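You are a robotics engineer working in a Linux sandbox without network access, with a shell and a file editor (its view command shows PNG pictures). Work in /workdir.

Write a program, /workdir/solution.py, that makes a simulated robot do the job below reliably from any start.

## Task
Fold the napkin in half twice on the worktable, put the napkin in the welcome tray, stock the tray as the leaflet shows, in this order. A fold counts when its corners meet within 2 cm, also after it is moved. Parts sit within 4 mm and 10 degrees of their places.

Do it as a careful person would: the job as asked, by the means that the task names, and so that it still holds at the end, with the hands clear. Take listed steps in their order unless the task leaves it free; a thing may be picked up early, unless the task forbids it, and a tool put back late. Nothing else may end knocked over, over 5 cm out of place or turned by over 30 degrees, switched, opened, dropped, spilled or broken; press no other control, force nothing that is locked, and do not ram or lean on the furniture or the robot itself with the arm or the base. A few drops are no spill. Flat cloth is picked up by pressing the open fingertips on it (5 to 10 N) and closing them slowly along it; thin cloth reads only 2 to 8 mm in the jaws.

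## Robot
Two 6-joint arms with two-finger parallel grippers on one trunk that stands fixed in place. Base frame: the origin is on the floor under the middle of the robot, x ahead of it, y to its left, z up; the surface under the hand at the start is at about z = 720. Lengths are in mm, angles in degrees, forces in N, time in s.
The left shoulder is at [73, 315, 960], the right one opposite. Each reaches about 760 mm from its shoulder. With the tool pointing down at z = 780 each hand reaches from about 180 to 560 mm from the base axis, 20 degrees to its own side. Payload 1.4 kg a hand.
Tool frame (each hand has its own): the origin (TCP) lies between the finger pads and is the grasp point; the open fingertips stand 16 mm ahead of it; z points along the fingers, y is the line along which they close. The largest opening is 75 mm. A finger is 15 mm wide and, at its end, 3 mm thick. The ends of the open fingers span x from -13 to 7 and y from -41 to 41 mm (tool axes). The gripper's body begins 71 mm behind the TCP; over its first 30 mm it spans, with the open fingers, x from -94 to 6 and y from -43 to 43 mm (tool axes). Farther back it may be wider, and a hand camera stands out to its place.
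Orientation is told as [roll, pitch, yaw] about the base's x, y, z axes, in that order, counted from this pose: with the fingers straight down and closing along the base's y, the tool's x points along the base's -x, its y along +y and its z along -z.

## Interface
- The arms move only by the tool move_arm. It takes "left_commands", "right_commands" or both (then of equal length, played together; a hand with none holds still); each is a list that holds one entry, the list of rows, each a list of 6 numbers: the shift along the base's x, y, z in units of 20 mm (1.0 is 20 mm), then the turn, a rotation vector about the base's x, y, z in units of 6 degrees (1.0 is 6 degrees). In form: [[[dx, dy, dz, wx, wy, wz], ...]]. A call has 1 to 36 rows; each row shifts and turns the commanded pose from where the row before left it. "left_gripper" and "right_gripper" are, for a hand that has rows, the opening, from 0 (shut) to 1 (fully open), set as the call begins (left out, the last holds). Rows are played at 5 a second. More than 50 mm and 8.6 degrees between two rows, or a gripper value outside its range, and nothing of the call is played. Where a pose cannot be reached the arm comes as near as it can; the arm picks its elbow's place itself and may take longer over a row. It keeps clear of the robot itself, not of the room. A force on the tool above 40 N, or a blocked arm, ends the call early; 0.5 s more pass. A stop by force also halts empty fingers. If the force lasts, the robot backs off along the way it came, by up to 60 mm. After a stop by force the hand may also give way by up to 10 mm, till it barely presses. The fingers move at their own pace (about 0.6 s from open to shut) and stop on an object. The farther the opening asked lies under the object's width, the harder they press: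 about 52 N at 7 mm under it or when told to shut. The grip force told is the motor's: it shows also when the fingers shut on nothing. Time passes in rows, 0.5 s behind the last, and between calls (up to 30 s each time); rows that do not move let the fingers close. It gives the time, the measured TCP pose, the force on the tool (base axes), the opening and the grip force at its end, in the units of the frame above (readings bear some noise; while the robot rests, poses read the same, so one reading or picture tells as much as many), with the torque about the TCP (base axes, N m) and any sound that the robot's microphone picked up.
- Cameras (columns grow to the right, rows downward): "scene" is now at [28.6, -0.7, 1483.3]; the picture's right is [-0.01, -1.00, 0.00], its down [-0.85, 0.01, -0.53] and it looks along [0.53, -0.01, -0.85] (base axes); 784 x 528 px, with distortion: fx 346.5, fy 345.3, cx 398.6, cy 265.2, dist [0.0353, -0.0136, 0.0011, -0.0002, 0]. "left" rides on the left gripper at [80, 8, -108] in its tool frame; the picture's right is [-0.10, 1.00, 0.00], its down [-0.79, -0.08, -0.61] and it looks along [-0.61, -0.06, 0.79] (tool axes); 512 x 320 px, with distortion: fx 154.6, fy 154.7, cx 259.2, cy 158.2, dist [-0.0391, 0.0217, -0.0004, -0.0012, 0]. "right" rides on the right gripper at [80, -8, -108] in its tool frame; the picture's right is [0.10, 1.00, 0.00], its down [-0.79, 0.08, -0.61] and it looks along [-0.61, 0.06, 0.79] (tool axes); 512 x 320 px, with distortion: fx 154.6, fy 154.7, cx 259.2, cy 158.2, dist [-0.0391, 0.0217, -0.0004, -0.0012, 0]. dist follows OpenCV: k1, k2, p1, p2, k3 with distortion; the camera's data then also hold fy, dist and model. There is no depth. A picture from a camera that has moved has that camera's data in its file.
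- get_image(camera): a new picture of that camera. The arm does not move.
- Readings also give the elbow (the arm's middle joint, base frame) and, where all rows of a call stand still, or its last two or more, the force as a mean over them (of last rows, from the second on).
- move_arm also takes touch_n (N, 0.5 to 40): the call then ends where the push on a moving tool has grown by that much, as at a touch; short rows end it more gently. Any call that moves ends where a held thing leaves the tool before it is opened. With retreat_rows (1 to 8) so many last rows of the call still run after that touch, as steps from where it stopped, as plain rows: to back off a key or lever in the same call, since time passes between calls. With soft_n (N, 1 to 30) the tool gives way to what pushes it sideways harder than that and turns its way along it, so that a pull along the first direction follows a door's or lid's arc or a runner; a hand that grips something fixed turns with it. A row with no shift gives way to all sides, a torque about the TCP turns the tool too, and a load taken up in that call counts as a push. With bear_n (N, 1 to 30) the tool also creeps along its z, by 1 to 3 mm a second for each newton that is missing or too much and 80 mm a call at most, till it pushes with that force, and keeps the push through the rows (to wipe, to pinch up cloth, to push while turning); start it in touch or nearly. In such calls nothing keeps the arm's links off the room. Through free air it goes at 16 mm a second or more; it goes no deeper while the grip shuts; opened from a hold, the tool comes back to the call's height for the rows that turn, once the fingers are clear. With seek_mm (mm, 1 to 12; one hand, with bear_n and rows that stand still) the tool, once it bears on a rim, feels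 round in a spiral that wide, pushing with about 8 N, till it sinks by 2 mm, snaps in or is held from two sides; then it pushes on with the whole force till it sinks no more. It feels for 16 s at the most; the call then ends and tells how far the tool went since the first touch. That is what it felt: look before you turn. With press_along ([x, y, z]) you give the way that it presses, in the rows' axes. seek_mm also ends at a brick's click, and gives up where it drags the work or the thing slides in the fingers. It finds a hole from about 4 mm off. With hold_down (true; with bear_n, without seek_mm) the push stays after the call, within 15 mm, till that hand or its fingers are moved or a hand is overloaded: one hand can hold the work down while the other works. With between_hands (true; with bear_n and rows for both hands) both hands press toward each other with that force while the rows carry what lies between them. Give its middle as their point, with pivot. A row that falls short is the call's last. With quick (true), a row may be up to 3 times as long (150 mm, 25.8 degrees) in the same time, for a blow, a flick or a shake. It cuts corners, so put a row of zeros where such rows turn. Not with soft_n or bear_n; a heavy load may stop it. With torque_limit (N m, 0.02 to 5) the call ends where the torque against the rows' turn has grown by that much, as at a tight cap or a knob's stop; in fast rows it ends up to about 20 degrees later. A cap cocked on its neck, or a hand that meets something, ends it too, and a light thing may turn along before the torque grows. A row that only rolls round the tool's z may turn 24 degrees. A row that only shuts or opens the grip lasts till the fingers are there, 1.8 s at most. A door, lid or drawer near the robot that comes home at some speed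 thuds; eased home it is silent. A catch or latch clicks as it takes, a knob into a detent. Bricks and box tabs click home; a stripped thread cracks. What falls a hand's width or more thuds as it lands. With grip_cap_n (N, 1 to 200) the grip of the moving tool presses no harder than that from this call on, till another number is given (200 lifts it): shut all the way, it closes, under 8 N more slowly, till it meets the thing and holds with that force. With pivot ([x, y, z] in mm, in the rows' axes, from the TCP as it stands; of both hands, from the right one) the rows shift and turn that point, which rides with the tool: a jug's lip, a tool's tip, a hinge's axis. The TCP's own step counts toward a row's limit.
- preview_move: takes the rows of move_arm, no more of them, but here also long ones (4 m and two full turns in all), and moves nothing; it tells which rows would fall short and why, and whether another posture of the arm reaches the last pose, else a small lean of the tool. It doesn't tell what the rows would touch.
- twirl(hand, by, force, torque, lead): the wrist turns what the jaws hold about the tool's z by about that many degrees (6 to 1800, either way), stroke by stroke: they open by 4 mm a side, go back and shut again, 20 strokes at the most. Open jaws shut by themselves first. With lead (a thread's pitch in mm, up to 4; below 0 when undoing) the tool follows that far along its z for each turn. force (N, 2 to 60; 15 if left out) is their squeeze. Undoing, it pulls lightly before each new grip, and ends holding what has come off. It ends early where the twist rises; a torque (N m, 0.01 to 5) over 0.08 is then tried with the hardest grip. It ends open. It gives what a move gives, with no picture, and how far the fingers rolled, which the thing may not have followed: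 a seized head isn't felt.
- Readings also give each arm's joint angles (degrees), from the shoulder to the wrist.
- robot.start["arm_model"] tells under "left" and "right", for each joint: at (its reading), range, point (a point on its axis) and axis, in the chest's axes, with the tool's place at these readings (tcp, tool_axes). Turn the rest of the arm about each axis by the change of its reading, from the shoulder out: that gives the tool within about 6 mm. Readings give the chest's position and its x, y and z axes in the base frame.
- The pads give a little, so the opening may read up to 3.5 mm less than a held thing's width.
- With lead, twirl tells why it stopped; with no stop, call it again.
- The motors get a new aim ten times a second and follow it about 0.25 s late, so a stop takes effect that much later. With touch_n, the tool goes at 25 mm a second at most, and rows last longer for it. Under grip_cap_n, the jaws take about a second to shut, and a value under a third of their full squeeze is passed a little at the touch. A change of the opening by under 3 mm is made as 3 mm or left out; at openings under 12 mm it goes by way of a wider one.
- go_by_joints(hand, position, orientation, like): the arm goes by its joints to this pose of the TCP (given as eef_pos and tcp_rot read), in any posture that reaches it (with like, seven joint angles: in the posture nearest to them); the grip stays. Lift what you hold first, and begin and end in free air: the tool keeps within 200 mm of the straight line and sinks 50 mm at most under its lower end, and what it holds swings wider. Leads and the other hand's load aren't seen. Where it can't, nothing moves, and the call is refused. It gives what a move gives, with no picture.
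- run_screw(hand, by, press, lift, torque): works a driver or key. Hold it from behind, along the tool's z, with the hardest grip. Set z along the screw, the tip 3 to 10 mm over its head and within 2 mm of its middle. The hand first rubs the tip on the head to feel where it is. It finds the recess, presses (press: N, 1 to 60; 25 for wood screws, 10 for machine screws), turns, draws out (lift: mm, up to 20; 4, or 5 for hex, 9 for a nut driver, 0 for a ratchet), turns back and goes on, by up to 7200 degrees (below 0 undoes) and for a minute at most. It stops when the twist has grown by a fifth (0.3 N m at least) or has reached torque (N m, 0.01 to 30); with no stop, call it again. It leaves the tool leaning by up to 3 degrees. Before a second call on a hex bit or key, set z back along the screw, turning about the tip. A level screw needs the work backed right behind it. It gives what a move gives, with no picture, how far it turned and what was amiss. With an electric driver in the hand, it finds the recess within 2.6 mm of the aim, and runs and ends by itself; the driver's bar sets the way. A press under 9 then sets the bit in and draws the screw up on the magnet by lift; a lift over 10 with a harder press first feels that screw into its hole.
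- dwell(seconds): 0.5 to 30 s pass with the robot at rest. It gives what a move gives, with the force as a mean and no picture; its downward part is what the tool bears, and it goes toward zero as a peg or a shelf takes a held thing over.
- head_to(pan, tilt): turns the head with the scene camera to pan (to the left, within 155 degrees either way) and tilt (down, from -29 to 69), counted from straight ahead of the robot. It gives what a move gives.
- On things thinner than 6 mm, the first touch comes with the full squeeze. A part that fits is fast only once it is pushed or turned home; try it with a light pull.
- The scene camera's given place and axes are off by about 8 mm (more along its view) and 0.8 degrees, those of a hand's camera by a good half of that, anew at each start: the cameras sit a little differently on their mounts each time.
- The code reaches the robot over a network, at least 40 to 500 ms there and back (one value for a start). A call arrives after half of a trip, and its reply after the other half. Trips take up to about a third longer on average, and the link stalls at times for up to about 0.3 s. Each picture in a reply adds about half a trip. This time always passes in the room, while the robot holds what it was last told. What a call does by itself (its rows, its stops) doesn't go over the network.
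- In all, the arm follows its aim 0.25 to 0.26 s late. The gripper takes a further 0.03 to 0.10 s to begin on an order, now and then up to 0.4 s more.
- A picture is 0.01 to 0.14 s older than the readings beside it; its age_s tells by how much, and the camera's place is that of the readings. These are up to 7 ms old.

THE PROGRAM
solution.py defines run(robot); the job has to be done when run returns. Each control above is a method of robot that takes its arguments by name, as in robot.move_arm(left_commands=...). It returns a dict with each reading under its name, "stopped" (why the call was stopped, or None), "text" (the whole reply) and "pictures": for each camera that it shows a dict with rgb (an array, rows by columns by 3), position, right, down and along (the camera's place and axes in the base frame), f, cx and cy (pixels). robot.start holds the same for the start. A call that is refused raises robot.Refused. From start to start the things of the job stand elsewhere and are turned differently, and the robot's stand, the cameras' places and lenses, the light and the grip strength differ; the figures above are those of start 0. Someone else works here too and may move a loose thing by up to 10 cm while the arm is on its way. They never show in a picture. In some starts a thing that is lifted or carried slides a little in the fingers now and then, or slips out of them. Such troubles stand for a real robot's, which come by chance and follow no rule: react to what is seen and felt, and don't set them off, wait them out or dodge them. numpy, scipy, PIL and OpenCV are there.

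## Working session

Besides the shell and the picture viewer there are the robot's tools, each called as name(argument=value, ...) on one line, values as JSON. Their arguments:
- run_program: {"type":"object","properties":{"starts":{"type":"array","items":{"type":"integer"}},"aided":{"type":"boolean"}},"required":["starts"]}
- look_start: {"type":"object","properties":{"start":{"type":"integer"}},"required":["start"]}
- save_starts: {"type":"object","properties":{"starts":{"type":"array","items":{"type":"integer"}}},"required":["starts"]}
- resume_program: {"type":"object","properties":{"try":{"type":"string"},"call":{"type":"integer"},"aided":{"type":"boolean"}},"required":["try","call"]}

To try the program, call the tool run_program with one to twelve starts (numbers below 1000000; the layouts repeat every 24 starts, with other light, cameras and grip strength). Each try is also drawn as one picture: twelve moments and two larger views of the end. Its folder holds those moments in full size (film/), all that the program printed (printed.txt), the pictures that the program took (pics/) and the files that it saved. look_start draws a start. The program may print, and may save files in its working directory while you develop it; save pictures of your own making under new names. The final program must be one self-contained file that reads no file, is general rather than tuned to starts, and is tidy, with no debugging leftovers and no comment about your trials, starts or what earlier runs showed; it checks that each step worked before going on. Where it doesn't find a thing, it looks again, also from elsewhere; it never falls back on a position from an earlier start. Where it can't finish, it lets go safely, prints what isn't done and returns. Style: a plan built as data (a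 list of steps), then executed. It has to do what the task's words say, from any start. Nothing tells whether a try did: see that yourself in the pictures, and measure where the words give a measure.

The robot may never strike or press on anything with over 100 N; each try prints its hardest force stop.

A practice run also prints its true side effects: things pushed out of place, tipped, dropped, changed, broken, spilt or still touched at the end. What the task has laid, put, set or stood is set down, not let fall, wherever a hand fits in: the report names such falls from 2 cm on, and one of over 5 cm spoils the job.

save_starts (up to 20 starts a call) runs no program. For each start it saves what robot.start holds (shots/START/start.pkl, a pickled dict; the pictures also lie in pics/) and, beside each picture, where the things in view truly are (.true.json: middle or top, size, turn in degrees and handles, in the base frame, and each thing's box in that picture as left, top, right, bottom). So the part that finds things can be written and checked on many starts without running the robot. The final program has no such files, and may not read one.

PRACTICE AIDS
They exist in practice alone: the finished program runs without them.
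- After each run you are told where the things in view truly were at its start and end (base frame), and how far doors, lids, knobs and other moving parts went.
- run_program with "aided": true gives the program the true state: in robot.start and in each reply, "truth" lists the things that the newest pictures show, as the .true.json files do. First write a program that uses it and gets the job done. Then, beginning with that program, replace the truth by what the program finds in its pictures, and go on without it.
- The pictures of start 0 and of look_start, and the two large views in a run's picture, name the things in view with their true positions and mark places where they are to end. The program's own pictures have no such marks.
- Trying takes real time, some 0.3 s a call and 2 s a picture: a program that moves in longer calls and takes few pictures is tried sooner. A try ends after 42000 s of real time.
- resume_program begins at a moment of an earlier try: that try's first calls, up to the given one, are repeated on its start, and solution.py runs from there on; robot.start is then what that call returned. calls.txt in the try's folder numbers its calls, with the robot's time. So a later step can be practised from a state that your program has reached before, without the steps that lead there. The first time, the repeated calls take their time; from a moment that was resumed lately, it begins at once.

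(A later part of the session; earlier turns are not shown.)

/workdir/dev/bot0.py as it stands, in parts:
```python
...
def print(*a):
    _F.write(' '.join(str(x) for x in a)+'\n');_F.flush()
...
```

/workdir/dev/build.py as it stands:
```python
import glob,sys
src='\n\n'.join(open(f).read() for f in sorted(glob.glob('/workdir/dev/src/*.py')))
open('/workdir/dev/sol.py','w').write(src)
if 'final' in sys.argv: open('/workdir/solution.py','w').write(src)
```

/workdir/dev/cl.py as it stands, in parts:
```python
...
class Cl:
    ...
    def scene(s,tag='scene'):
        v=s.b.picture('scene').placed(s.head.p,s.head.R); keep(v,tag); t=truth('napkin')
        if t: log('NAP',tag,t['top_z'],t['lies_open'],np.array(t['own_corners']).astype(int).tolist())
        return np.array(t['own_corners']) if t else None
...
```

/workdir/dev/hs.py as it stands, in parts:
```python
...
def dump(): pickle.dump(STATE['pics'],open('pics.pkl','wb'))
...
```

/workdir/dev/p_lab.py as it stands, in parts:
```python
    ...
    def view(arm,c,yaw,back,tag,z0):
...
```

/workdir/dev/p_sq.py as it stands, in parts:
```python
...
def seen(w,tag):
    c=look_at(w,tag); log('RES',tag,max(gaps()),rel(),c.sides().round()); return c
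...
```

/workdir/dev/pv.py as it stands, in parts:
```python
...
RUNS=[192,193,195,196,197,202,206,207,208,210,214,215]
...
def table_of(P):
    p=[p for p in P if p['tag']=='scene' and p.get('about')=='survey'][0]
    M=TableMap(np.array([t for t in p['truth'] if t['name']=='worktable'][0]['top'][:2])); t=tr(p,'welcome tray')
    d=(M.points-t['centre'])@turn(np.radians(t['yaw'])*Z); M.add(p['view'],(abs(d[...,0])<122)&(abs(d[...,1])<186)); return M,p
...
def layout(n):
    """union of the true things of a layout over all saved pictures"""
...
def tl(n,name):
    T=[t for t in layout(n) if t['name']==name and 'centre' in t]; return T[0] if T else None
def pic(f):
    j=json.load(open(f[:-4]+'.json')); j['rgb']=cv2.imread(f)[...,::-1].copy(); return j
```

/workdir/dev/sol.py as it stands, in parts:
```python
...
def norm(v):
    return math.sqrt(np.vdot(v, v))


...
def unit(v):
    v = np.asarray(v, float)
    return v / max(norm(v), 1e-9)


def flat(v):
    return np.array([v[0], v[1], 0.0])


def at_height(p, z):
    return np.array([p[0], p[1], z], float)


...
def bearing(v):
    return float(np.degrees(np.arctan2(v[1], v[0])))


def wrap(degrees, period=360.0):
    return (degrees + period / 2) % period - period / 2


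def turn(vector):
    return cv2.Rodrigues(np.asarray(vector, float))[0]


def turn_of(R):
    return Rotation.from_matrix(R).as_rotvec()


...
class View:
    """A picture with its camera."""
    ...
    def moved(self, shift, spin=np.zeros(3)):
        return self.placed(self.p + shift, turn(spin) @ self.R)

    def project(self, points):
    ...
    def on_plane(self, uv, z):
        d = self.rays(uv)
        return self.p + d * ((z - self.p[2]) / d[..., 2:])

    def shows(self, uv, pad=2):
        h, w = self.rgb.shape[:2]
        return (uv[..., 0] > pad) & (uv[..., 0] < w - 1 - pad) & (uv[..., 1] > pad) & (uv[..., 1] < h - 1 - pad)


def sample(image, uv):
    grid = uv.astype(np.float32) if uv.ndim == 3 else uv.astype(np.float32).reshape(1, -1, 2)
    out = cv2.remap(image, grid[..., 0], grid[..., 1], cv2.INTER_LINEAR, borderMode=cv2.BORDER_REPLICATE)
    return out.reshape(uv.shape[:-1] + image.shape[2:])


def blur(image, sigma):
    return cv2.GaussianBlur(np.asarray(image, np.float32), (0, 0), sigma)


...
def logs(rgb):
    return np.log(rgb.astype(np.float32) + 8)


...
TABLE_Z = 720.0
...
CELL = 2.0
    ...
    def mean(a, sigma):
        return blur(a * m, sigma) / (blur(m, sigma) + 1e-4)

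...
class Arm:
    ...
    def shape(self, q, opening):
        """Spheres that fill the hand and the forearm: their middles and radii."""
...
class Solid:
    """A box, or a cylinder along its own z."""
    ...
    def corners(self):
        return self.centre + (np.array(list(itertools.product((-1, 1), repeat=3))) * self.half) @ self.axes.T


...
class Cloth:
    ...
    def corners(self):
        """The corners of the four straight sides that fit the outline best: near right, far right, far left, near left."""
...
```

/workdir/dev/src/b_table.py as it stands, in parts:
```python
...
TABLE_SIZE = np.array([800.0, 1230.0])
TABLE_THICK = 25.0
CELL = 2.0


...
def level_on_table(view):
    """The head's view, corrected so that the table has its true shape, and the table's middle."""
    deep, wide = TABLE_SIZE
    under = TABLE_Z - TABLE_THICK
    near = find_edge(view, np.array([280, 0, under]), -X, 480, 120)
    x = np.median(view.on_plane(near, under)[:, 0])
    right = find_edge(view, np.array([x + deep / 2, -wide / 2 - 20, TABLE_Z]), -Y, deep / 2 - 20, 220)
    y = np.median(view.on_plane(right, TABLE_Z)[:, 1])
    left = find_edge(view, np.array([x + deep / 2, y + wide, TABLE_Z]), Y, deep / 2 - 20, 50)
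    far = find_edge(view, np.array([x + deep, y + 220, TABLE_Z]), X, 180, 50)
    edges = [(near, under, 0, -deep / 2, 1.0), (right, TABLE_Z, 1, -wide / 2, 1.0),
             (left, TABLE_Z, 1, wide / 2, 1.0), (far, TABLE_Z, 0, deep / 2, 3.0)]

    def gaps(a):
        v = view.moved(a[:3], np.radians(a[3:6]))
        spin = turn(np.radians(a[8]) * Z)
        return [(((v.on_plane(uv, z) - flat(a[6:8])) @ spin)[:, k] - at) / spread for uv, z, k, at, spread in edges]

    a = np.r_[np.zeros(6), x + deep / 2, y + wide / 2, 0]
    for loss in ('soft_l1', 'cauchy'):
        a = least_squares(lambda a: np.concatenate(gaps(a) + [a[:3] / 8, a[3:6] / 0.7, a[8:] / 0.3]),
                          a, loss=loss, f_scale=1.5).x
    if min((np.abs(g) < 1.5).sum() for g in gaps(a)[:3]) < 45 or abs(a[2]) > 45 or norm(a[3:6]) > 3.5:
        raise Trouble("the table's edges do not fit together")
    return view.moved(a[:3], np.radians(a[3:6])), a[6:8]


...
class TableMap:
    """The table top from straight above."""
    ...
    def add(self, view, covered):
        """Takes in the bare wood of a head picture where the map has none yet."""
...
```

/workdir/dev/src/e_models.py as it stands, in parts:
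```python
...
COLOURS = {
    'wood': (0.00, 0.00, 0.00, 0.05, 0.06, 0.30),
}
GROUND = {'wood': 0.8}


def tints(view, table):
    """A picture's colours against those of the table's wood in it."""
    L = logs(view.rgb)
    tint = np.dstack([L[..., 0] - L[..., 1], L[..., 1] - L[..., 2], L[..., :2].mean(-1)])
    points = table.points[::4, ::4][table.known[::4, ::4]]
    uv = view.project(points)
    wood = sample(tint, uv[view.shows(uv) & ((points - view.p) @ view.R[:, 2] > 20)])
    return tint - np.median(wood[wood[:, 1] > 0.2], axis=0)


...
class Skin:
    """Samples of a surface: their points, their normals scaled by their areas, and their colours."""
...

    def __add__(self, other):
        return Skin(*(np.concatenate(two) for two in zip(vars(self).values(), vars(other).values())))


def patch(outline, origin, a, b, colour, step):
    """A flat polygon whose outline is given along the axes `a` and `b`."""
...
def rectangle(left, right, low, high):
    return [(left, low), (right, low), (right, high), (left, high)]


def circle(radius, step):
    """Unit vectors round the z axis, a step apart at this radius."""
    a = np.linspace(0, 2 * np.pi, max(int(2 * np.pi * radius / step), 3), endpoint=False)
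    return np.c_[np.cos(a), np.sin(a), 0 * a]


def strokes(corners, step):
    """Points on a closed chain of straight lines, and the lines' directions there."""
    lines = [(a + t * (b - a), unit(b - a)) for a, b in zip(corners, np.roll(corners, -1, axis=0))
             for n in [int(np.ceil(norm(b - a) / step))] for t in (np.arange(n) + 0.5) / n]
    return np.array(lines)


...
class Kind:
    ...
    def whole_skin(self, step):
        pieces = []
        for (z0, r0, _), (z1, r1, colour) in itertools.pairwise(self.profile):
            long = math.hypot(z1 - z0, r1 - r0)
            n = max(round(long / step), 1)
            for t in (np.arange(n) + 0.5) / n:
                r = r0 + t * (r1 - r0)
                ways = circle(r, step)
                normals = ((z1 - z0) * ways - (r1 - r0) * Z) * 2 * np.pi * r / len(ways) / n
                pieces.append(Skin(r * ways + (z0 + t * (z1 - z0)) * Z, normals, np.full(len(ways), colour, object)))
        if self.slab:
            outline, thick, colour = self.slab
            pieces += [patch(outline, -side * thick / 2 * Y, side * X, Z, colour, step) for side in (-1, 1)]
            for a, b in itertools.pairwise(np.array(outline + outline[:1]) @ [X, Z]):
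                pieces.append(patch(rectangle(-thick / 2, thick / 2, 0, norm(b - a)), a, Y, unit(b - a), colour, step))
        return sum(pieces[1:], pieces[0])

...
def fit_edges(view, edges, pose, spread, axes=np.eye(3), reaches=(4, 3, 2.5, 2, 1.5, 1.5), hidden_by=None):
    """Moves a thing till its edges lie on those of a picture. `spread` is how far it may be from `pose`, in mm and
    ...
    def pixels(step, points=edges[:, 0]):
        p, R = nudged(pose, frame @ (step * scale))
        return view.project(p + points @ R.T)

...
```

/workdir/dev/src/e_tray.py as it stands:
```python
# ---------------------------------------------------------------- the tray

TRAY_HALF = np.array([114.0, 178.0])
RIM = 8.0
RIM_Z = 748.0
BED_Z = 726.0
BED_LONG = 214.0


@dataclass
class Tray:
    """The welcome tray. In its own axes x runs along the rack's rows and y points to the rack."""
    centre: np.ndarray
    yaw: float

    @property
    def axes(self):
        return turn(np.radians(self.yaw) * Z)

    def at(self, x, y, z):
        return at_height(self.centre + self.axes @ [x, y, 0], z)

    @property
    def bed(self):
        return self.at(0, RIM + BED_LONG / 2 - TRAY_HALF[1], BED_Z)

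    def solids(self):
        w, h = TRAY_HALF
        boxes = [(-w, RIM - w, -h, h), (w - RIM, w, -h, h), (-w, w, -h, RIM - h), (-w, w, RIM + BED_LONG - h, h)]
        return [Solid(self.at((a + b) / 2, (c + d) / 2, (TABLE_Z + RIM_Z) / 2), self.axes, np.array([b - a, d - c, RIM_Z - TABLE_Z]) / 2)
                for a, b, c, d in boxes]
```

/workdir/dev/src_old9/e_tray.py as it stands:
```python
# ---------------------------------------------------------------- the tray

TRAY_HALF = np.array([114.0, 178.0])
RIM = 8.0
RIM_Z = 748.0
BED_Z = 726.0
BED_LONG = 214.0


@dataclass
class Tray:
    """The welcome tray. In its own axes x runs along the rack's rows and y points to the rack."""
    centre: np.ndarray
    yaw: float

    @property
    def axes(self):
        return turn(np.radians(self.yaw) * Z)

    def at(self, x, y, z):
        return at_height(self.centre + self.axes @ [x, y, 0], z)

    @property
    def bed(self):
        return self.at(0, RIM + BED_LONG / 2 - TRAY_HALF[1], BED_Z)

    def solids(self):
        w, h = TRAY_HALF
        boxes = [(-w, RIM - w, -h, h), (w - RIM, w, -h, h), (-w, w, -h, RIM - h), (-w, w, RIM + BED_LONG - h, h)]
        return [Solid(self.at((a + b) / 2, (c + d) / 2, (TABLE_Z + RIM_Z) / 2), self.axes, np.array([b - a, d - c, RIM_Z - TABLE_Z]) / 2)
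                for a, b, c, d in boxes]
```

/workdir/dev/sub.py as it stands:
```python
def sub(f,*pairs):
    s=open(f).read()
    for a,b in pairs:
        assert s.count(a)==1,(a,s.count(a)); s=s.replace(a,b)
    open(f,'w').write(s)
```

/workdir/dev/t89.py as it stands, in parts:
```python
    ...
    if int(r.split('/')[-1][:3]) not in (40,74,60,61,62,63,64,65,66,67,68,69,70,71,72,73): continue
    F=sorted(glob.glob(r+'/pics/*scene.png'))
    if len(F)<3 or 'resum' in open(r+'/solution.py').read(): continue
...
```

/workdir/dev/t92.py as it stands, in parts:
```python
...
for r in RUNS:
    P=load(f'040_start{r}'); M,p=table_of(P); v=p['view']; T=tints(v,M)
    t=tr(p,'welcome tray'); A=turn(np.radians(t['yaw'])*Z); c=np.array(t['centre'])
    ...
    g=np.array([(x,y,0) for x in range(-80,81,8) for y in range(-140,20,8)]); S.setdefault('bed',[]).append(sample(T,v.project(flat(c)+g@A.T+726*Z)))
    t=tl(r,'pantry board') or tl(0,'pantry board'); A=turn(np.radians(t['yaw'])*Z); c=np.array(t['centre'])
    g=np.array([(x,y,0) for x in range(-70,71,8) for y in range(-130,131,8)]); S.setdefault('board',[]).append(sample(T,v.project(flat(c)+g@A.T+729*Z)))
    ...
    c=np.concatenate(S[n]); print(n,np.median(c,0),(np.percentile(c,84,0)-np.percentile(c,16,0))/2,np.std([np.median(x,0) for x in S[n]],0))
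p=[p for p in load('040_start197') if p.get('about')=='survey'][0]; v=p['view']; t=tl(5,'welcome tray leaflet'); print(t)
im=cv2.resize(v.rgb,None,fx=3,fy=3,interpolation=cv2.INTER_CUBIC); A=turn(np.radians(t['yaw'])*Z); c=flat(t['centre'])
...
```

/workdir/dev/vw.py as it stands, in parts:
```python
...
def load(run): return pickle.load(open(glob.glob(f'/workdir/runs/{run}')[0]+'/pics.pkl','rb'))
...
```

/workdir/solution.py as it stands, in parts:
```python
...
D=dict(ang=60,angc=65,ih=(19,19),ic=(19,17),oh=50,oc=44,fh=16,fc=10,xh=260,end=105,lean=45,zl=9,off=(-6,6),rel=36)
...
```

View /workdir/dev/a.png

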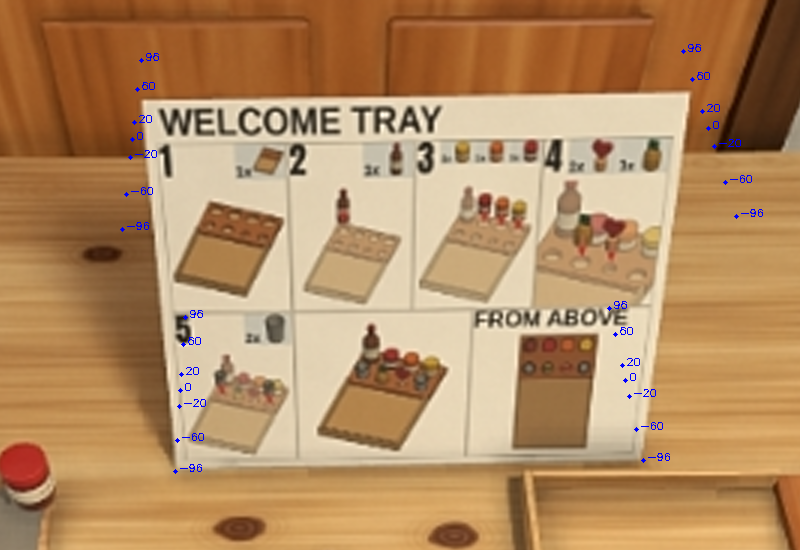

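```bash
cd /workdir/dev; python - <<'E'
from sub import sub
sub('src/e_models.py',("""    'wood': (0.00, 0.00, 0.00, 0.05, 0.06, 0.30),
}
GROUND = {'wood': 0.8}
""","""    'wood': (0.00, 0.00, -0.10, 0.05, 0.06, 0.30), 'peg': (0.04, -0.04, -0.12, 0.05, 0.06, 0.24),
    'rack': (0.21, 0.17, -0.15, 0.05, 0.07, 0.25), 'felt': (-0.16, -0.28, -0.30, 0.04, 0.05, 0.18),
    'paper': (-0.19, -0.32, 0.25, 0.05, 0.05, 0.18), 'label': (-0.12, -0.21, 0.05, 0.06, 0.07, 0.22),
    'brown': (0.19, -0.06, -0.50, 0.08, 0.08, 0.18), 'crimson': (0.42, -0.15, -0.78, 0.20, 0.10, 0.24),
    'red': (0.88, -0.20, -0.58, 0.20, 0.10, 0.22), 'orange': (0.42, 0.58, -0.22, 0.11, 0.28, 0.20),
    'amber': (0.08, 0.55, -0.25, 0.09, 0.32, 0.22), 'yellow': (0.01, 0.92, 0.00, 0.05, 0.26, 0.18),
    'brass': (0.09, 0.48, -0.62, 0.10, 0.28, 0.22), 'green': (-0.55, 0.06, -0.82, 0.18, 0.12, 0.28),
    'pewter': (-0.15, -0.27, -0.52, 0.07, 0.09, 0.28), 'hollow': (-0.19, -0.32, -1.25, 0.06, 0.07, 0.38)}
"""),("""def tints(view, table):
    \"\"\"A picture's colours against those of the table's wood in it.\"\"\"
    L = logs(view.rgb)
    tint = np.dstack([L[..., 0] - L[..., 1], L[..., 1] - L[..., 2], L[..., :2].mean(-1)])
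    points = table.points[::4, ::4][table.known[::4, ::4]]
    uv = view.project(points)
    wood = sample(tint, uv[view.shows(uv) & ((points - view.p) @ view.R[:, 2] > 20)])
    return tint - np.median(wood[wood[:, 1] > 0.2], axis=0)
""","""def tints(rgb):
    L = logs(rgb)
    return np.dstack([L[..., 0] - L[..., 1], L[..., 1] - L[..., 2], L[..., :2].mean(-1)])


class Votes:
    \"\"\"How much each pixel of a view speaks for a colour rather than for the wood, or for what lies within `around` pixels.\"\"\"

    def __init__(self, view, table, around=0, ignored=None):
        points = table.points[::4, ::4][table.known[::4, ::4]]
        uv = view.project(points)
        wood = sample(tints(view.rgb), uv[view.shows(uv) & ((points - view.p) @ view.R[:, 2] > 20)])
        wood = np.median(wood[wood[:, 1] > 0.2], axis=0)
        self.view, self.tints, self.maps = view, tints(view.rgb) - wood, {}
        self.ground = 0.03 + 0.5 * self.density(*np.split(np.array(COLOURS['wood']), 2))
        if around:
            nearby = tints(cv2.medianBlur(view.rgb, 2 * int(around) + 1)) - wood
            self.ground += 0.5 * self.density(nearby - [0, 0, 0.1], np.array([0.04, 0.05, 0.22]))
        self.counts = np.ones(self.ground.shape, np.float32) if ignored is None else 1 - ignored.astype(np.float32)

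    def density(self, mean, spread):
        return (1 + (((self.tints - mean) / spread) ** 2).sum(-1) / 5) ** -4 / (15 * spread.prod())

    def __getitem__(self, colour):
        if colour not in self.maps:
            ratio = self.density(*np.split(np.array(COLOURS[colour]), 2)) / self.ground
            self.maps[colour] = np.pad((self.counts * np.tanh(np.log(ratio) / 3))[1:-1, 1:-1].astype(np.float32), 1)
        return self.maps[colour]

    def scores(self, skin, places, R):
        \"\"\"How well a skin, turned by `R`, fits at each of some places: the area that it explains less the area that it does not.\"\"\"
        uv = self.view.project(places[:, None] + skin.points @ R.T)
        areas = np.maximum(skin.normals @ R.T @ unit(self.view.p - places.mean(0)), 0)
        return sum(sample(self[colour], uv[:, own]) @ areas[own] for colour in set(skin.colours) for own in [skin.colours == colour])

    def peaks(self, colours, points, size, count):
        \"\"\"The points of a level grid, a CELL apart, round which all the colours gather most.\"\"\"
        uv = self.view.project(points)
        near = np.prod([blur(np.maximum(sample(self[colour], uv), 0) ** 2, size / CELL) + 0.01 for colour in colours], axis=0)
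        tops = near == ndimage.maximum_filter(near, int(2 * size / CELL) + 1)
        return points[tops][np.argsort(-near[tops])[:count]]

    def search(self, model, posed, middle, reach, step, yaws):
        \"\"\"The best score and pose of a model within `reach` of `middle`. `posed(places, yaw)` gives its origins and its axes.\"\"\"
        def best(places, yaw, grain):
            origins, R = posed(places, yaw)
            scores = self.scores(model.skin((self.view.p - origins.mean(0)) @ R, grain), origins, R)
            return scores.max(), places[scores.argmax()], yaw, (origins[scores.argmax()], R)

        def grid(reach, step):
            return np.array([[x, y, 0] for x, y in itertools.product(np.arange(-reach, reach + 0.01, step), repeat=2)])

        tries = sorted((best(middle + grid(reach, step), yaw, step) for yaw in yaws), key=lambda t: -t[0])[:3]
        spin = abs(yaws[1] - yaws[0]) if len(yaws) > 1 else 0
        for shrunk in (2, 4):
            tries = [max((best(place + grid(2 * step / shrunk, step / shrunk), yaw + change, step * 0.6)
                          for change in {-spin / shrunk, 0, spin / shrunk}), key=lambda t: t[0]) for _, place, yaw, _ in tries]
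        return max(((score, pose) for score, _, _, pose in tries), key=lambda t: t[0])
"""))
E
cat > src/f_things.py <<'E'
# ---------------------------------------------------------------- the things on the table

TRAY_HALF = np.array([114.0, 178.0])
RIM = 8.0
RIM_Z = 748.0
BED_Z = 726.0
BED_LONG = 214.0
RACK_Z = 738.0
RACK_START = RIM + BED_LONG - TRAY_HALF[1]
# The rack's pockets, row by row from its outer edge: x, y and radius in the tray's axes.
POCKETS = [(-81.7, 144.8, 21.1), (-27.3, 144.8, 21.1), (27.2, 144.8, 21.1), (81.7, 144.8, 21.1),
           (-81.2, 77.4, 16.1), (-26.7, 77.4, 17.1), (28.7, 77.4, 12.1), (81.2, 77.4, 16.1)]
BOARD_HALF = np.array([85.0, 150.0])
BOARD_Z = 729.0
LEAFLET_SIZE = (420.0, 297.0)
LEAFLET_UP = np.array([0.0, 0.5, 0.866])


@dataclass
class Flat:
    """A thing that stands flat on the table, with its middle and its turn."""
    centre: np.ndarray
    yaw: float

    @property
    def axes(self):
        return turn(np.radians(self.yaw) * Z)

    @property
    def pose(self):
        return flat(self.centre), self.axes

    def at(self, x, y, z):
        return at_height(self.centre + self.axes @ [x, y, 0], z)

    def box(self, left, right, low, high, top):
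        return Solid(self.at((left + right) / 2, (low + high) / 2, (TABLE_Z + top) / 2), self.axes,
                     np.array([right - left, high - low, top - TABLE_Z]) / 2)

    @classmethod
    def find(cls, votes, table, yaws):
        """The thing where it fits a head picture best, and how well its edges fit."""
        def posed(places, yaw):
            R = turn(np.radians(yaw) * Z)
            return places * [1, 1, 0] - R @ flat(cls.KEY), R

        middle = votes.peaks([cls.COLOUR], table.points + (cls.KEY[2] - TABLE_Z) * Z, 50, 1)[0]
        _, pose = votes.search(cls, posed, middle, 48, 12, yaws)
        pose, found = fit_edges(votes.view, cls.edges((votes.view.p - pose[0]) @ pose[1]), pose, np.array([5, 5, 0.1, 0.01, 0.01, 2]),
                                reaches=(3, 2, 1.5, 1.5))
        return cls(pose[0], bearing(pose[1][:, 0])), found


class Tray(Flat):
    """The welcome tray. In its own axes x runs along the rack's rows and y points to the rack."""
    COLOUR, KEY = 'rack', np.array([0, (RACK_START + TRAY_HALF[1]) / 2, RACK_Z])
    RACK = rectangle(-TRAY_HALF[0], TRAY_HALF[0], RACK_START, TRAY_HALF[1])

    @classmethod
    @functools.cache
    def whole_skin(cls, step):
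        skin = patch(cls.RACK, RACK_Z * Z, X, Y, 'rack', step / 2)
        for x, y, r in POCKETS:
            skin.normals[np.hypot(*(skin.points[:, :2] - [x, y]).T) < r - 3] *= 0
            skin.colours[np.hypot(*(skin.points[:, :2] - [x, y]).T) < r - 3] = 'wood'
        return skin

    @classmethod
    def skin(cls, eye, step):
        return cls.whole_skin(step)

    @classmethod
    def edges(cls, eye, step=3.0):
        """The rack's outline and the rims of its pockets as seen from a point: where a wall shows, its foot instead."""
        lines = strokes(np.array(cls.RACK) @ [X, Y] + RACK_Z * Z, 2 * step)
        lines = np.concatenate([lines, np.cross(lines[:, 1], Z)[:, None]], axis=1)
        ways = np.vstack([circle(r, step) for _, _, r in POCKETS])
        middles = np.array([(x, y, RACK_Z, r) for x, y, r in POCKETS for _ in circle(r, step)])
        rims = np.stack([middles[:, :3] + middles[:, 3:] * ways, np.cross(Z, ways), -ways], axis=1)
        edges = np.vstack([lines, rims])
        return edges[((eye - edges[:, 0]) * edges[:, 2]).sum(1) < 0.1 * np.linalg.norm(eye - edges[:, 0], axis=1), :2]

    @property
    def bed(self):
        return self.at(0, RACK_START - BED_LONG / 2, BED_Z)

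    def pocket(self, index):
        return self.at(*POCKETS[index][:2], BED_Z)

    def solids(self):
        w, h = TRAY_HALF
        return [self.box(-w, RIM - w, -h, RACK_START, RIM_Z), self.box(w - RIM, w, -h, RACK_START, RIM_Z),
                self.box(-w, w, -h, RIM - h, RIM_Z), self.box(-w, w, RACK_START, h, RACK_Z)]


class Board(Flat):
    """The pantry board on which the parts wait."""
    COLOUR, KEY = 'felt', BOARD_Z * Z
    FELT = rectangle(*np.outer(BOARD_HALF - 6, (-1, 1)).ravel())

    @classmethod
    @functools.cache
    def whole_skin(cls, step):
        return patch(cls.FELT, BOARD_Z * Z, X, Y, 'felt', step)

    @classmethod
    def skin(cls, eye, step):
        return cls.whole_skin(step)

    @classmethod
    def edges(cls, eye):
        return strokes(np.array(cls.FELT) @ [X, Y] + BOARD_Z * Z, 6)

    def floor(self, points):
        """The height on which things stand at these points."""
        return np.where((np.abs(((points - self.centre) @ self.axes)[..., :2]) < BOARD_HALF).all(-1), BOARD_Z, TABLE_Z)

    def solids(self):
        return [self.box(*np.outer(BOARD_HALF, (-1, 1)).ravel(), BOARD_Z)]


class Leaflet(Flat):
    """The leaflet, which leans back from its lower edge."""
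    COLOUR, KEY = 'paper', (TABLE_Z + 4) * Z + LEAFLET_SIZE[1] / 2 * LEAFLET_UP
    SHEET = rectangle(*np.outer(LEAFLET_SIZE, (-0.5, 0.5)).ravel())

    @classmethod
    @functools.cache
    def whole_skin(cls, step):
        return patch(cls.SHEET, cls.KEY, X, LEAFLET_UP, 'paper', 1.5 * step)

    @classmethod
    def skin(cls, eye, step):
        return cls.whole_skin(step)

    @classmethod
    def edges(cls, eye):
        return strokes(np.array(cls.SHEET) @ [X, LEAFLET_UP] + cls.KEY, 10)

    def solids(self):
        back = np.cross(LEAFLET_UP, X)
        return [Solid(self.at(*(self.KEY + 20 * back)), self.axes @ np.array([X, LEAFLET_UP, -back]).T, np.r_[LEAFLET_SIZE, 40] / 2)]


@dataclass(eq=False)
class Part:
    """A part with the pose of its foot."""
    kind: Kind
    pose: tuple
    score: float = 0.0

    @property
    def middle(self):
        return self.pose[0] + self.pose[1][:, 2] * self.kind.height / 2

    @property
    def lying(self):
        return self.pose[1][2, 2] < 0.7


def resting(kind, lying, floor):
    """For a search: the poses of a part that stands or lies with its middle over given places."""
    def posed(places, yaw):
        R = turn(np.radians(yaw) * Z) @ turn(np.radians(lying * kind.rest[1]) * X)
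        return places * [1, 1, 0] - flat(R[:, 2]) * kind.height / 2 + (floor(places) + lying * kind.rest[0])[:, None] * Z, R
    return posed


def sightings(votes, kind, middle, floor, reach, step):
    """A part near a point, once standing and once lying."""
    found = []
    for lying, yaws in ((False, range(0, 180, 30) if kind.slab else [0]), (True, range(0, 360, 20))):
        start = flat(votes.view.on_plane(votes.view.project(middle), floor(middle) + (kind.rest[0] if lying else kind.height / 2)))
        score, pose = votes.search(kind, resting(kind, lying, floor), start, reach, step, yaws)
        found.append(Part(kind, pose, score))
    return found
E
git rm -q --cached src/e_tray.py 2>/dev/null; rm src/e_tray.py; python build.py
cat > t93.py <<'E'
from pv import *
import time
for r in RUNS:
    P=load(f'040_start{r}'); M,p=table_of(P); v=p['view']; t0=time.time(); V=Votes(v,M); o=str(r)
    for cls,name,yaws in ((Tray,'welcome tray',range(0,180,10)),(Tray,'welcome tray',range(180,360,10)),(Board,'pantry board',range(0,180,10)),(Leaflet,'welcome tray leaflet',range(-130,-49,8))):
        th,f=cls.find(V,M,yaws); t=tl(r,name)
        o+=f' | {f:.2f} '+(f"{(th.centre-t['centre'])[:2].round(1)} {wrap(th.yaw-t['yaw']):.1f}" if t else f'{th.centre[:2].round()} {th.yaw:.0f}')
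    print(o,round(time.time()-t0,1))
E
python t93.py
```

```text
192 | 0.97 [0.2 5.7] 0.7 | 0.39 [ -52.3 -208.1] -179.5 | 0.62 [ 0.6 -2.6] -179.7 | 0.16 [ 940. -171.] -44 0.5
193 | 0.43 [220.2   8.1] -179.4 | 0.97 [-0.4  3.5] 0.3 | 0.61 [ 0.8 -5. ] -179.5 | 0.13 [ 940. -200.] -45 0.4
195 | 0.87 [0.8 5.8] 0.4 | 0.39 [-183.3 -115.6] -179.6 | 0.56 [ 2.6 -3.5] -180.0 | 0.21 [786.  61.] -85 0.4
196 | 0.92 [-0.8  5.2] -0.2 | 0.43 [ -94.4 -193.7] 179.3 | 0.28 [ 495. -188.] 92.4 | 0.17 [ 975. -123.] -62 0.4
197 | 0.92 [0.2 5.5] -0.4 | 0.94 [-0.3  5.5] -0.2 | 0.63 [ 1.5 -4.7] -179.7 | 0.34 [-7.8  4.5] 2.6 0.4
202 | 0.94 [-1.2  4.4] 0.1 | 0.35 [-222.8   35.4] 180.0 | 0.71 [ 0.4 -4. ] -179.5 | 0.26 [794. -45.] -88 0.4
206 | 0.90 [-0.8  4.6] 0.2 | 0.39 [-218.8   54.4] -179.8 | 0.53 [ 3.8 -4.4] -179.8 | 0.17 [884. -44.] -53 0.4
207 | 0.97 [-1.   5.2] -0.3 | 0.97 [-1.   5.2] -0.3 | 0.54 [-0.  -2.3] 180.0 | 0.31 [ 867. -181.] -79 0.4
208 | 0.93 [0.7 5. ] 0.2 | 0.38 [-216.3  -43.3] 178.7 | 0.39 [ 636.9 -150.8] 91.4 | 0.27 [ 1.  19.7] -0.3 0.4
210 | 0.97 [-0.4  4.9] -0.2 | 0.36 [-57.2 221.9] -179.4 | 0.22 [ 453.8 -361. ] 105.1 | 0.17 [ 927. -211.] -63 0.4
214 | 0.43 [214.  -28.9] -179.7 | 0.95 [-1.7  5.8] 0.3 | 0.32 [ 475.7 -168.6] 97.4 | 0.20 [ 991. -123.] -44 0.5
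215 | 0.92 [-2.1  5.2] -0.2 | 0.36 [-217.1   64.4] 179.9 | 0.58 [ 2.4 -2.9] 180.0 | 0.19 [765. -40.] -91 0.5
```

```bash
cd /workdir/dev; python - <<'E'
from sub import sub
sub('src/b_table.py',("TABLE_THICK = 25.0\n","TABLE_THICK = 25.0\nTABLE_LIP = 6.2\n"),("    deep, wide = TABLE_SIZE\n","    deep, wide = TABLE_SIZE + 2 * TABLE_LIP\n"))
sub('src/e_models.py',("""        if colour not in self.maps:
""","""        if colour.startswith('not '):
            return -self[colour[4:]]
        if colour not in self.maps:
"""))
sub('src/f_things.py',("""        middle = votes.peaks([cls.COLOUR], table.points + (cls.KEY[2] - TABLE_Z) * Z, 50, 1)[0]
        _, pose = votes.search(cls, posed, middle, 48, 12, yaws)
""","""        middle = votes.peaks([cls.COLOUR], table.points + (cls.KEY[2] - TABLE_Z) * Z, 50, 1)[0]
        _, pose = votes.search(cls, posed, middle, cls.REACH, 12, yaws)
"""),("""    COLOUR, KEY = 'rack', np.array([0, (RACK_START + TRAY_HALF[1]) / 2, RACK_Z])
""","""    COLOUR, KEY, REACH = 'rack', np.array([0, (RACK_START + TRAY_HALF[1]) / 2, RACK_Z]), 48
"""),("COLOUR, KEY = 'felt', BOARD_Z * Z","COLOUR, KEY, REACH = 'felt', BOARD_Z * Z, 96"),
("""COLOUR, KEY = 'paper', (TABLE_Z + 4) * Z + LEAFLET_SIZE[1] / 2 * LEAFLET_UP""","""COLOUR, KEY, REACH = 'paper', (TABLE_Z + 4) * Z + LEAFLET_SIZE[1] / 2 * LEAFLET_UP, 156"""),
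("""        return patch(cls.SHEET, cls.KEY, X, LEAFLET_UP, 'paper', 1.5 * step)
""","""        w, h = np.array(LEAFLET_SIZE) / 2
        strips = [(-w, w, -h, 40 - h, 'paper'), (-w, 40 - w, 40 - h, h, 'paper'), (w - 40, w, 40 - h, h, 'paper'), (-w, w, -h - 40, -h, 'not paper'),
                  (-w - 40, -w, -h, h, 'not paper'), (w, w + 40, -h, h, 'not paper')]
        return joined(patch(rectangle(*box), cls.KEY, X, LEAFLET_UP, colour, step) for *box, colour in strips)
"""))
sub('src/e_models.py',("""
    def __add__(self, other):
        return Skin(*(np.concatenate(two) for two in zip(vars(self).values(), vars(other).values())))
""","""

def joined(skins):
    return Skin(*map(np.concatenate, zip(*(vars(skin).values() for skin in skins))))
"""),("return sum(pieces[1:], pieces[0])","return joined(pieces)"))
E
python build.py
cat > t94.py <<'E'
"""collect levelled first head pictures"""
from pv import *
out=[]; seen=set()
for r in sorted(glob.glob('/workdir/runs/0*_start*')):
    n=int(r.split('start')[-1])
    if n in seen or int(r.split('/')[-1][:3])<12: continue
    F=[f for f in sorted(glob.glob(r+'/pics/*scene.png')) if not f.split('/')[-1].startswith('000')]
    if len(F)<1 or 'resum' in open(r+'/solution.py').read() or int(F[0].split('/')[-1][:3])>8: continue
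    try:
        v=View(pic(F[0])); w,mid=level_on_table(v)
    except Exception as e: print(r,repr(e)[:80]); continue
    seen.add(n); t=np.array([t for t in layout(n) if t['name']=='worktable'][0]['top'][:2])
    out.append(dict(n=n,raw=v,view=w.moved(-flat(mid-t)),mid=t,d=np.r_[w.p-v.p,np.degrees(turn_of(w.R@v.R.T)),mid-t]))
pickle.dump(out,open('heads.pkl','wb')); np.set_printoptions(precision=2,suppress=True); D=np.array([o['d'] for o in out]); print(len(out),sorted({o['n']%24 for o in out}),D.mean(0),D.std(0))
E
python t94.py | tail -6
cat > t93.py <<'E'
from pv import *
import time
np.set_printoptions(precision=2,suppress=True)
H=pickle.load(open('heads.pkl','rb')); E={}; L={}
for h in H:
    r=h['n']; v=h['view']; M=TableMap(h['mid']); M.add(v,np.zeros_like(M.known)); V=Votes(v,M)
    lf,f=Leaflet.find(V,M,range(-122,-57,8)); L.setdefault(r%24,[]).append((lf.centre[:2].round().tolist(),round(lf.yaw),round(f,2)))
    m=np.zeros(v.rgb.shape[:2],np.uint8); cv2.fillConvexPoly(m,cv2.convexHull(v.project(lf.solids()[0].corners()).astype(np.int32)),1); V=Votes(v,M,0,m>0)
    for cls,name,Y_ in ((Tray,'welcome tray',[range(0,180,10),range(180,360,10)]),(Board,'pantry board',[range(-180,0,10)])):
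        th,f=max((cls.find(V,M,y) for y in Y_),key=lambda x:x[1]); t=tl(r,name); e=np.r_[(th.centre-t['centre'])[:2],wrap(th.yaw-t['yaw'],360 if cls is Tray else 180),f]
        E.setdefault(name,[]).append(e)
        if norm(e[:3])>6: print(r,name,e)
for n in E: print(n,np.median(E[n],0),np.percentile(E[n],[5,95],0).round(1).tolist())
for n in sorted(L): print(n,L[n][:5])
E
python t93.py
```

```text
60 [0, 1, 2, 3, 4, 5, 7, 8, 9, 10, 12, 14, 15, 16, 17, 18, 21, 22, 23] [-0.    0.   -3.94 -0.51 -0.01 -0.06  2.23 -7.11] [0.   0.   8.62 0.55 0.45 0.4  6.97 4.91]
196 pantry board [-6.04  1.2   0.09  0.92]
202 welcome tray [-5.53  2.84  0.12  1.  ]
207 welcome tray [-4.    5.78 -0.31  1.  ]
207 pantry board [-5.71  2.34 -0.1   0.65]
210 welcome tray [-4.42  4.87 -0.23  1.  ]
214 pantry board [-6.48  1.99  0.22  0.83]
215 welcome tray [-4.82  3.99 -0.05  1.  ]
218 pantry board [-5.77  2.51 -0.6   0.66]
226 welcome tray [-4.89  3.61  0.07  1.  ]
489 welcome tray [-3.94  5.38 -0.36  1.  ]
489 pantry board [-6.98  1.72 -0.13  0.6 ]
532 pantry board [-6.26  1.71 -0.08  0.85]
567 welcome tray [-4.14  5.37 -0.3   1.  ]
628 pantry board [-5.98  1.39 -0.09  0.86]
634 welcome tray [-6.07  2.48 -0.05  0.99]
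657 welcome tray [-4.49  5.35 -0.46  0.98]
657 pantry board [-6.02  1.84 -0.38  0.68]
722 pantry board [-5.58  2.87 -0.43  0.65]
727 pantry board [-5.95  1.69  0.16  0.86]
730 welcome tray [-4.75  3.94  0.16  1.  ]
730 pantry board [-6.53  1.72  0.47  0.77]
752 pantry board [-9.18  0.48  0.42  0.71]
756 pantry board [-6.06  1.49  0.41  0.78]
761 pantry board [-8.95  1.74  0.14  0.75]
welcome tray [-3.15  3.23  0.01  0.99] [[-4.8, 2.3, -0.4, 1.0], [-1.8, 5.4, 0.6, 1.0]]
pantry board [-4.4   1.45  0.09  0.81] [[-6.6, 0.5, -0.4, 0.7], [-2.5, 2.5, 0.5, 0.9]]
0 [([866.0, -9.0], -82, np.float64(0.18)), ([863.0, -10.0], -82, np.float64(0.14)), ([728.0, -22.0], -91, np.float64(0.64)), ([866.0, -12.0], -82, np.float64(0.17)), ([865.0, -8.0], -82, np.float64(0.17))]
1 [([872.0, -84.0], -86, np.float64(0.14)), ([872.0, -83.0], -86, np.float64(0.14)), ([868.0, -20.0], -84, np.float64(0.13)), ([875.0, -87.0], -86, np.float64(0.17))]
2 [([870.0, 175.0], -81, np.float64(0.26)), ([878.0, 172.0], -79, np.float64(0.13)), ([876.0, 165.0], -76, np.float64(0.18)), ([876.0, 168.0], -77, np.float64(0.15))]
3 [([684.0, 50.0], -88, np.float64(0.68)), ([834.0, 9.0], -79, np.float64(0.12)), ([684.0, 50.0], -88, np.float64(0.67)), ([822.0, 72.0], -78, np.float64(0.12)), ([835.0, 11.0], -80, np.float64(0.15))]
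4 [([925.0, -22.0], -97, np.float64(0.13)), ([927.0, -22.0], -98, np.float64(0.16)), ([927.0, -20.0], -97, np.float64(0.18)), ([924.0, -22.0], -97, np.float64(0.15))]
5 [([622.0, -64.0], -89, np.float64(0.69)), ([621.0, -64.0], -89, np.float64(0.69)), ([621.0, -64.0], -89, np.float64(0.69)), ([622.0, -64.0], -89, np.float64(0.69)), ([622.0, -64.0], -89, np.float64(0.69))]
7 [([875.0, -89.0], -73, np.float64(0.17))]
8 [([847.0, -79.0], -69, np.float64(0.16)), ([713.0, -97.0], -79, np.float64(0.69)), ([847.0, -78.0], -69, np.float64(0.16))]
9 [([935.0, -75.0], -100, np.float64(0.14)), ([928.0, -76.0], -95, np.float64(0.15)), ([935.0, -75.0], -98, np.float64(0.14))]
10 [([697.0, -47.0], -92, np.float64(0.69)), ([698.0, -46.0], -92, np.float64(0.69)), ([697.0, -46.0], -92, np.float64(0.69)), ([697.0, -48.0], -92, np.float64(0.69)), ([697.0, -45.0], -92, np.float64(0.69))]
12 [([921.0, 46.0], -95, np.float64(0.14))]
14 [([790.0, 63.0], -73, np.float64(0.14)), ([798.0, 71.0], -77, np.float64(0.18)), ([789.0, 64.0], -74, np.float64(0.13)), ([797.0, 62.0], -75, np.float64(0.2))]
15 [([766.0, -159.0], -79, np.float64(0.7)), ([767.0, -159.0], -79, np.float64(0.7))]
16 [([620.0, 54.0], -87, np.float64(0.69)), ([619.0, 54.0], -87, np.float64(0.69)), ([620.0, 54.0], -87, np.float64(0.69))]
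17 [([839.0, 39.0], -71, np.float64(0.23)), ([841.0, 35.0], -74, np.float64(0.14))]
18 [([860.0, -91.0], -76, np.float64(0.16)), ([861.0, -95.0], -76, np.float64(0.11)), ([723.0, -100.0], -88, np.float64(0.63))]
21 [([845.0, 9.0], -72, np.float64(0.17)), ([843.0, 3.0], -73, np.float64(0.2))]
22 [([921.0, 37.0], -91, np.float64(0.18))]
23 [([671.0, -56.0], -87, np.float64(0.69)), ([671.0, -56.0], -87, np.float64(0.69)), ([672.0, -56.0], -87, np.float64(0.69))]
```

```bash
cd /workdir/dev; python - <<'E'
from sub import sub
sub('src/f_things.py',("""table.points + (cls.KEY[2] - TABLE_Z) * Z, 50, 1)[0]""","""table.points + (cls.KEY[2] - TABLE_Z) * Z, 0.8 * cls.REACH, 1)[0]"""),("RACK_Z]), 48","RACK_Z]), 60"),("BOARD_Z * Z, 96","BOARD_Z * Z, 84"))
sub('src/e_models.py',("np.prod([blur(np.maximum(sample(self[colour], uv), 0) ** 2, size / CELL) + 0.01 for colour in colours], axis=0)","np.prod([ndimage.gaussian_filter(np.maximum(sample(self[colour], uv), 0) ** 2, size / CELL, mode='constant') + 0.01\n                        for colour in colours], axis=0)"))
sub('src/b_table.py',("TABLE_LIP = 6.2\n","# Where the near, right, left and far edge show, counted from the table's middle.\nTABLE_EDGES = (-403.0, -624.5, 620.0, 409.5)\n"),("    deep, wide = TABLE_SIZE + 2 * TABLE_LIP\n","    deep, wide = TABLE_SIZE\n"),
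("""    edges = [(near, under, 0, -deep / 2, 1.0), (right, TABLE_Z, 1, -wide / 2, 1.0),
             (left, TABLE_Z, 1, wide / 2, 1.0), (far, TABLE_Z, 0, deep / 2, 3.0)]
""","""    edges = list(zip((near, right, left, far), (under, TABLE_Z, TABLE_Z, TABLE_Z), (0, 1, 1, 0), TABLE_EDGES, (1.0, 1.0, 1.0, 3.0)))
"""))
E
python build.py; python t94.py | tail -2; sed -i 's/round(f,2)))/float(round(f,2))))/; s/^for n in sorted(L).*/print([(n,L[n][0],min(x[2] for x in L[n])) for n in sorted(L)])/' t93.py; python t93.py
```

```text
60 [0, 1, 2, 3, 4, 5, 7, 8, 9, 10, 12, 14, 15, 16, 17, 18, 21, 22, 23] [ 0.   -0.   -2.4  -0.39 -0.   -0.05 -0.56 -2.4 ] [0.   0.   8.49 0.54 0.45 0.4  6.88 5.74]
welcome tray [ 0.04 -0.31 -0.04  0.99] [[-1.7, -1.1, -0.4, 1.0], [1.6, 1.9, 0.6, 1.0]]
pantry board [-0.59 -1.01  0.08  0.84] [[-2.7, -1.9, -0.4, 0.7], [1.0, 0.1, 0.5, 1.0]]
[(0, ([725.0, -25.0], -91, 0.71), 0.69), (1, ([726.0, -30.0], -94, 0.69), 0.69), (2, ([732.0, 128.0], -83, 0.69), 0.68), (3, ([686.0, 46.0], -88, 0.65), 0.65), (4, ([777.0, -16.0], -108, 0.7), 0.7), (5, ([625.0, -67.0], -89, 0.69), 0.69), (7, ([738.0, -105.0], -84, 0.69), 0.69), (8, ([716.0, -101.0], -79, 0.69), 0.69), (9, ([783.0, -65.0], -108, 0.7), 0.7), (10, ([700.0, -50.0], -92, 0.69), 0.69), (12, ([784.0, 62.0], -108, 0.69), 0.69), (14, ([662.0, 35.0], -84, 0.74), 0.69), (15, ([769.0, -162.0], -79, 0.7), 0.7), (16, ([623.0, 50.0], -87, 0.69), 0.69), (17, ([705.0, 7.0], -84, 0.73), 0.7), (18, ([722.0, -105.0], -87, 0.69), 0.69), (21, ([708.0, -22.0], -82, 0.74), 0.74), (22, ([770.0, 30.0], -100, 0.7), 0.7), (23, ([675.0, -59.0], -87, 0.69), 0.69)]
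```

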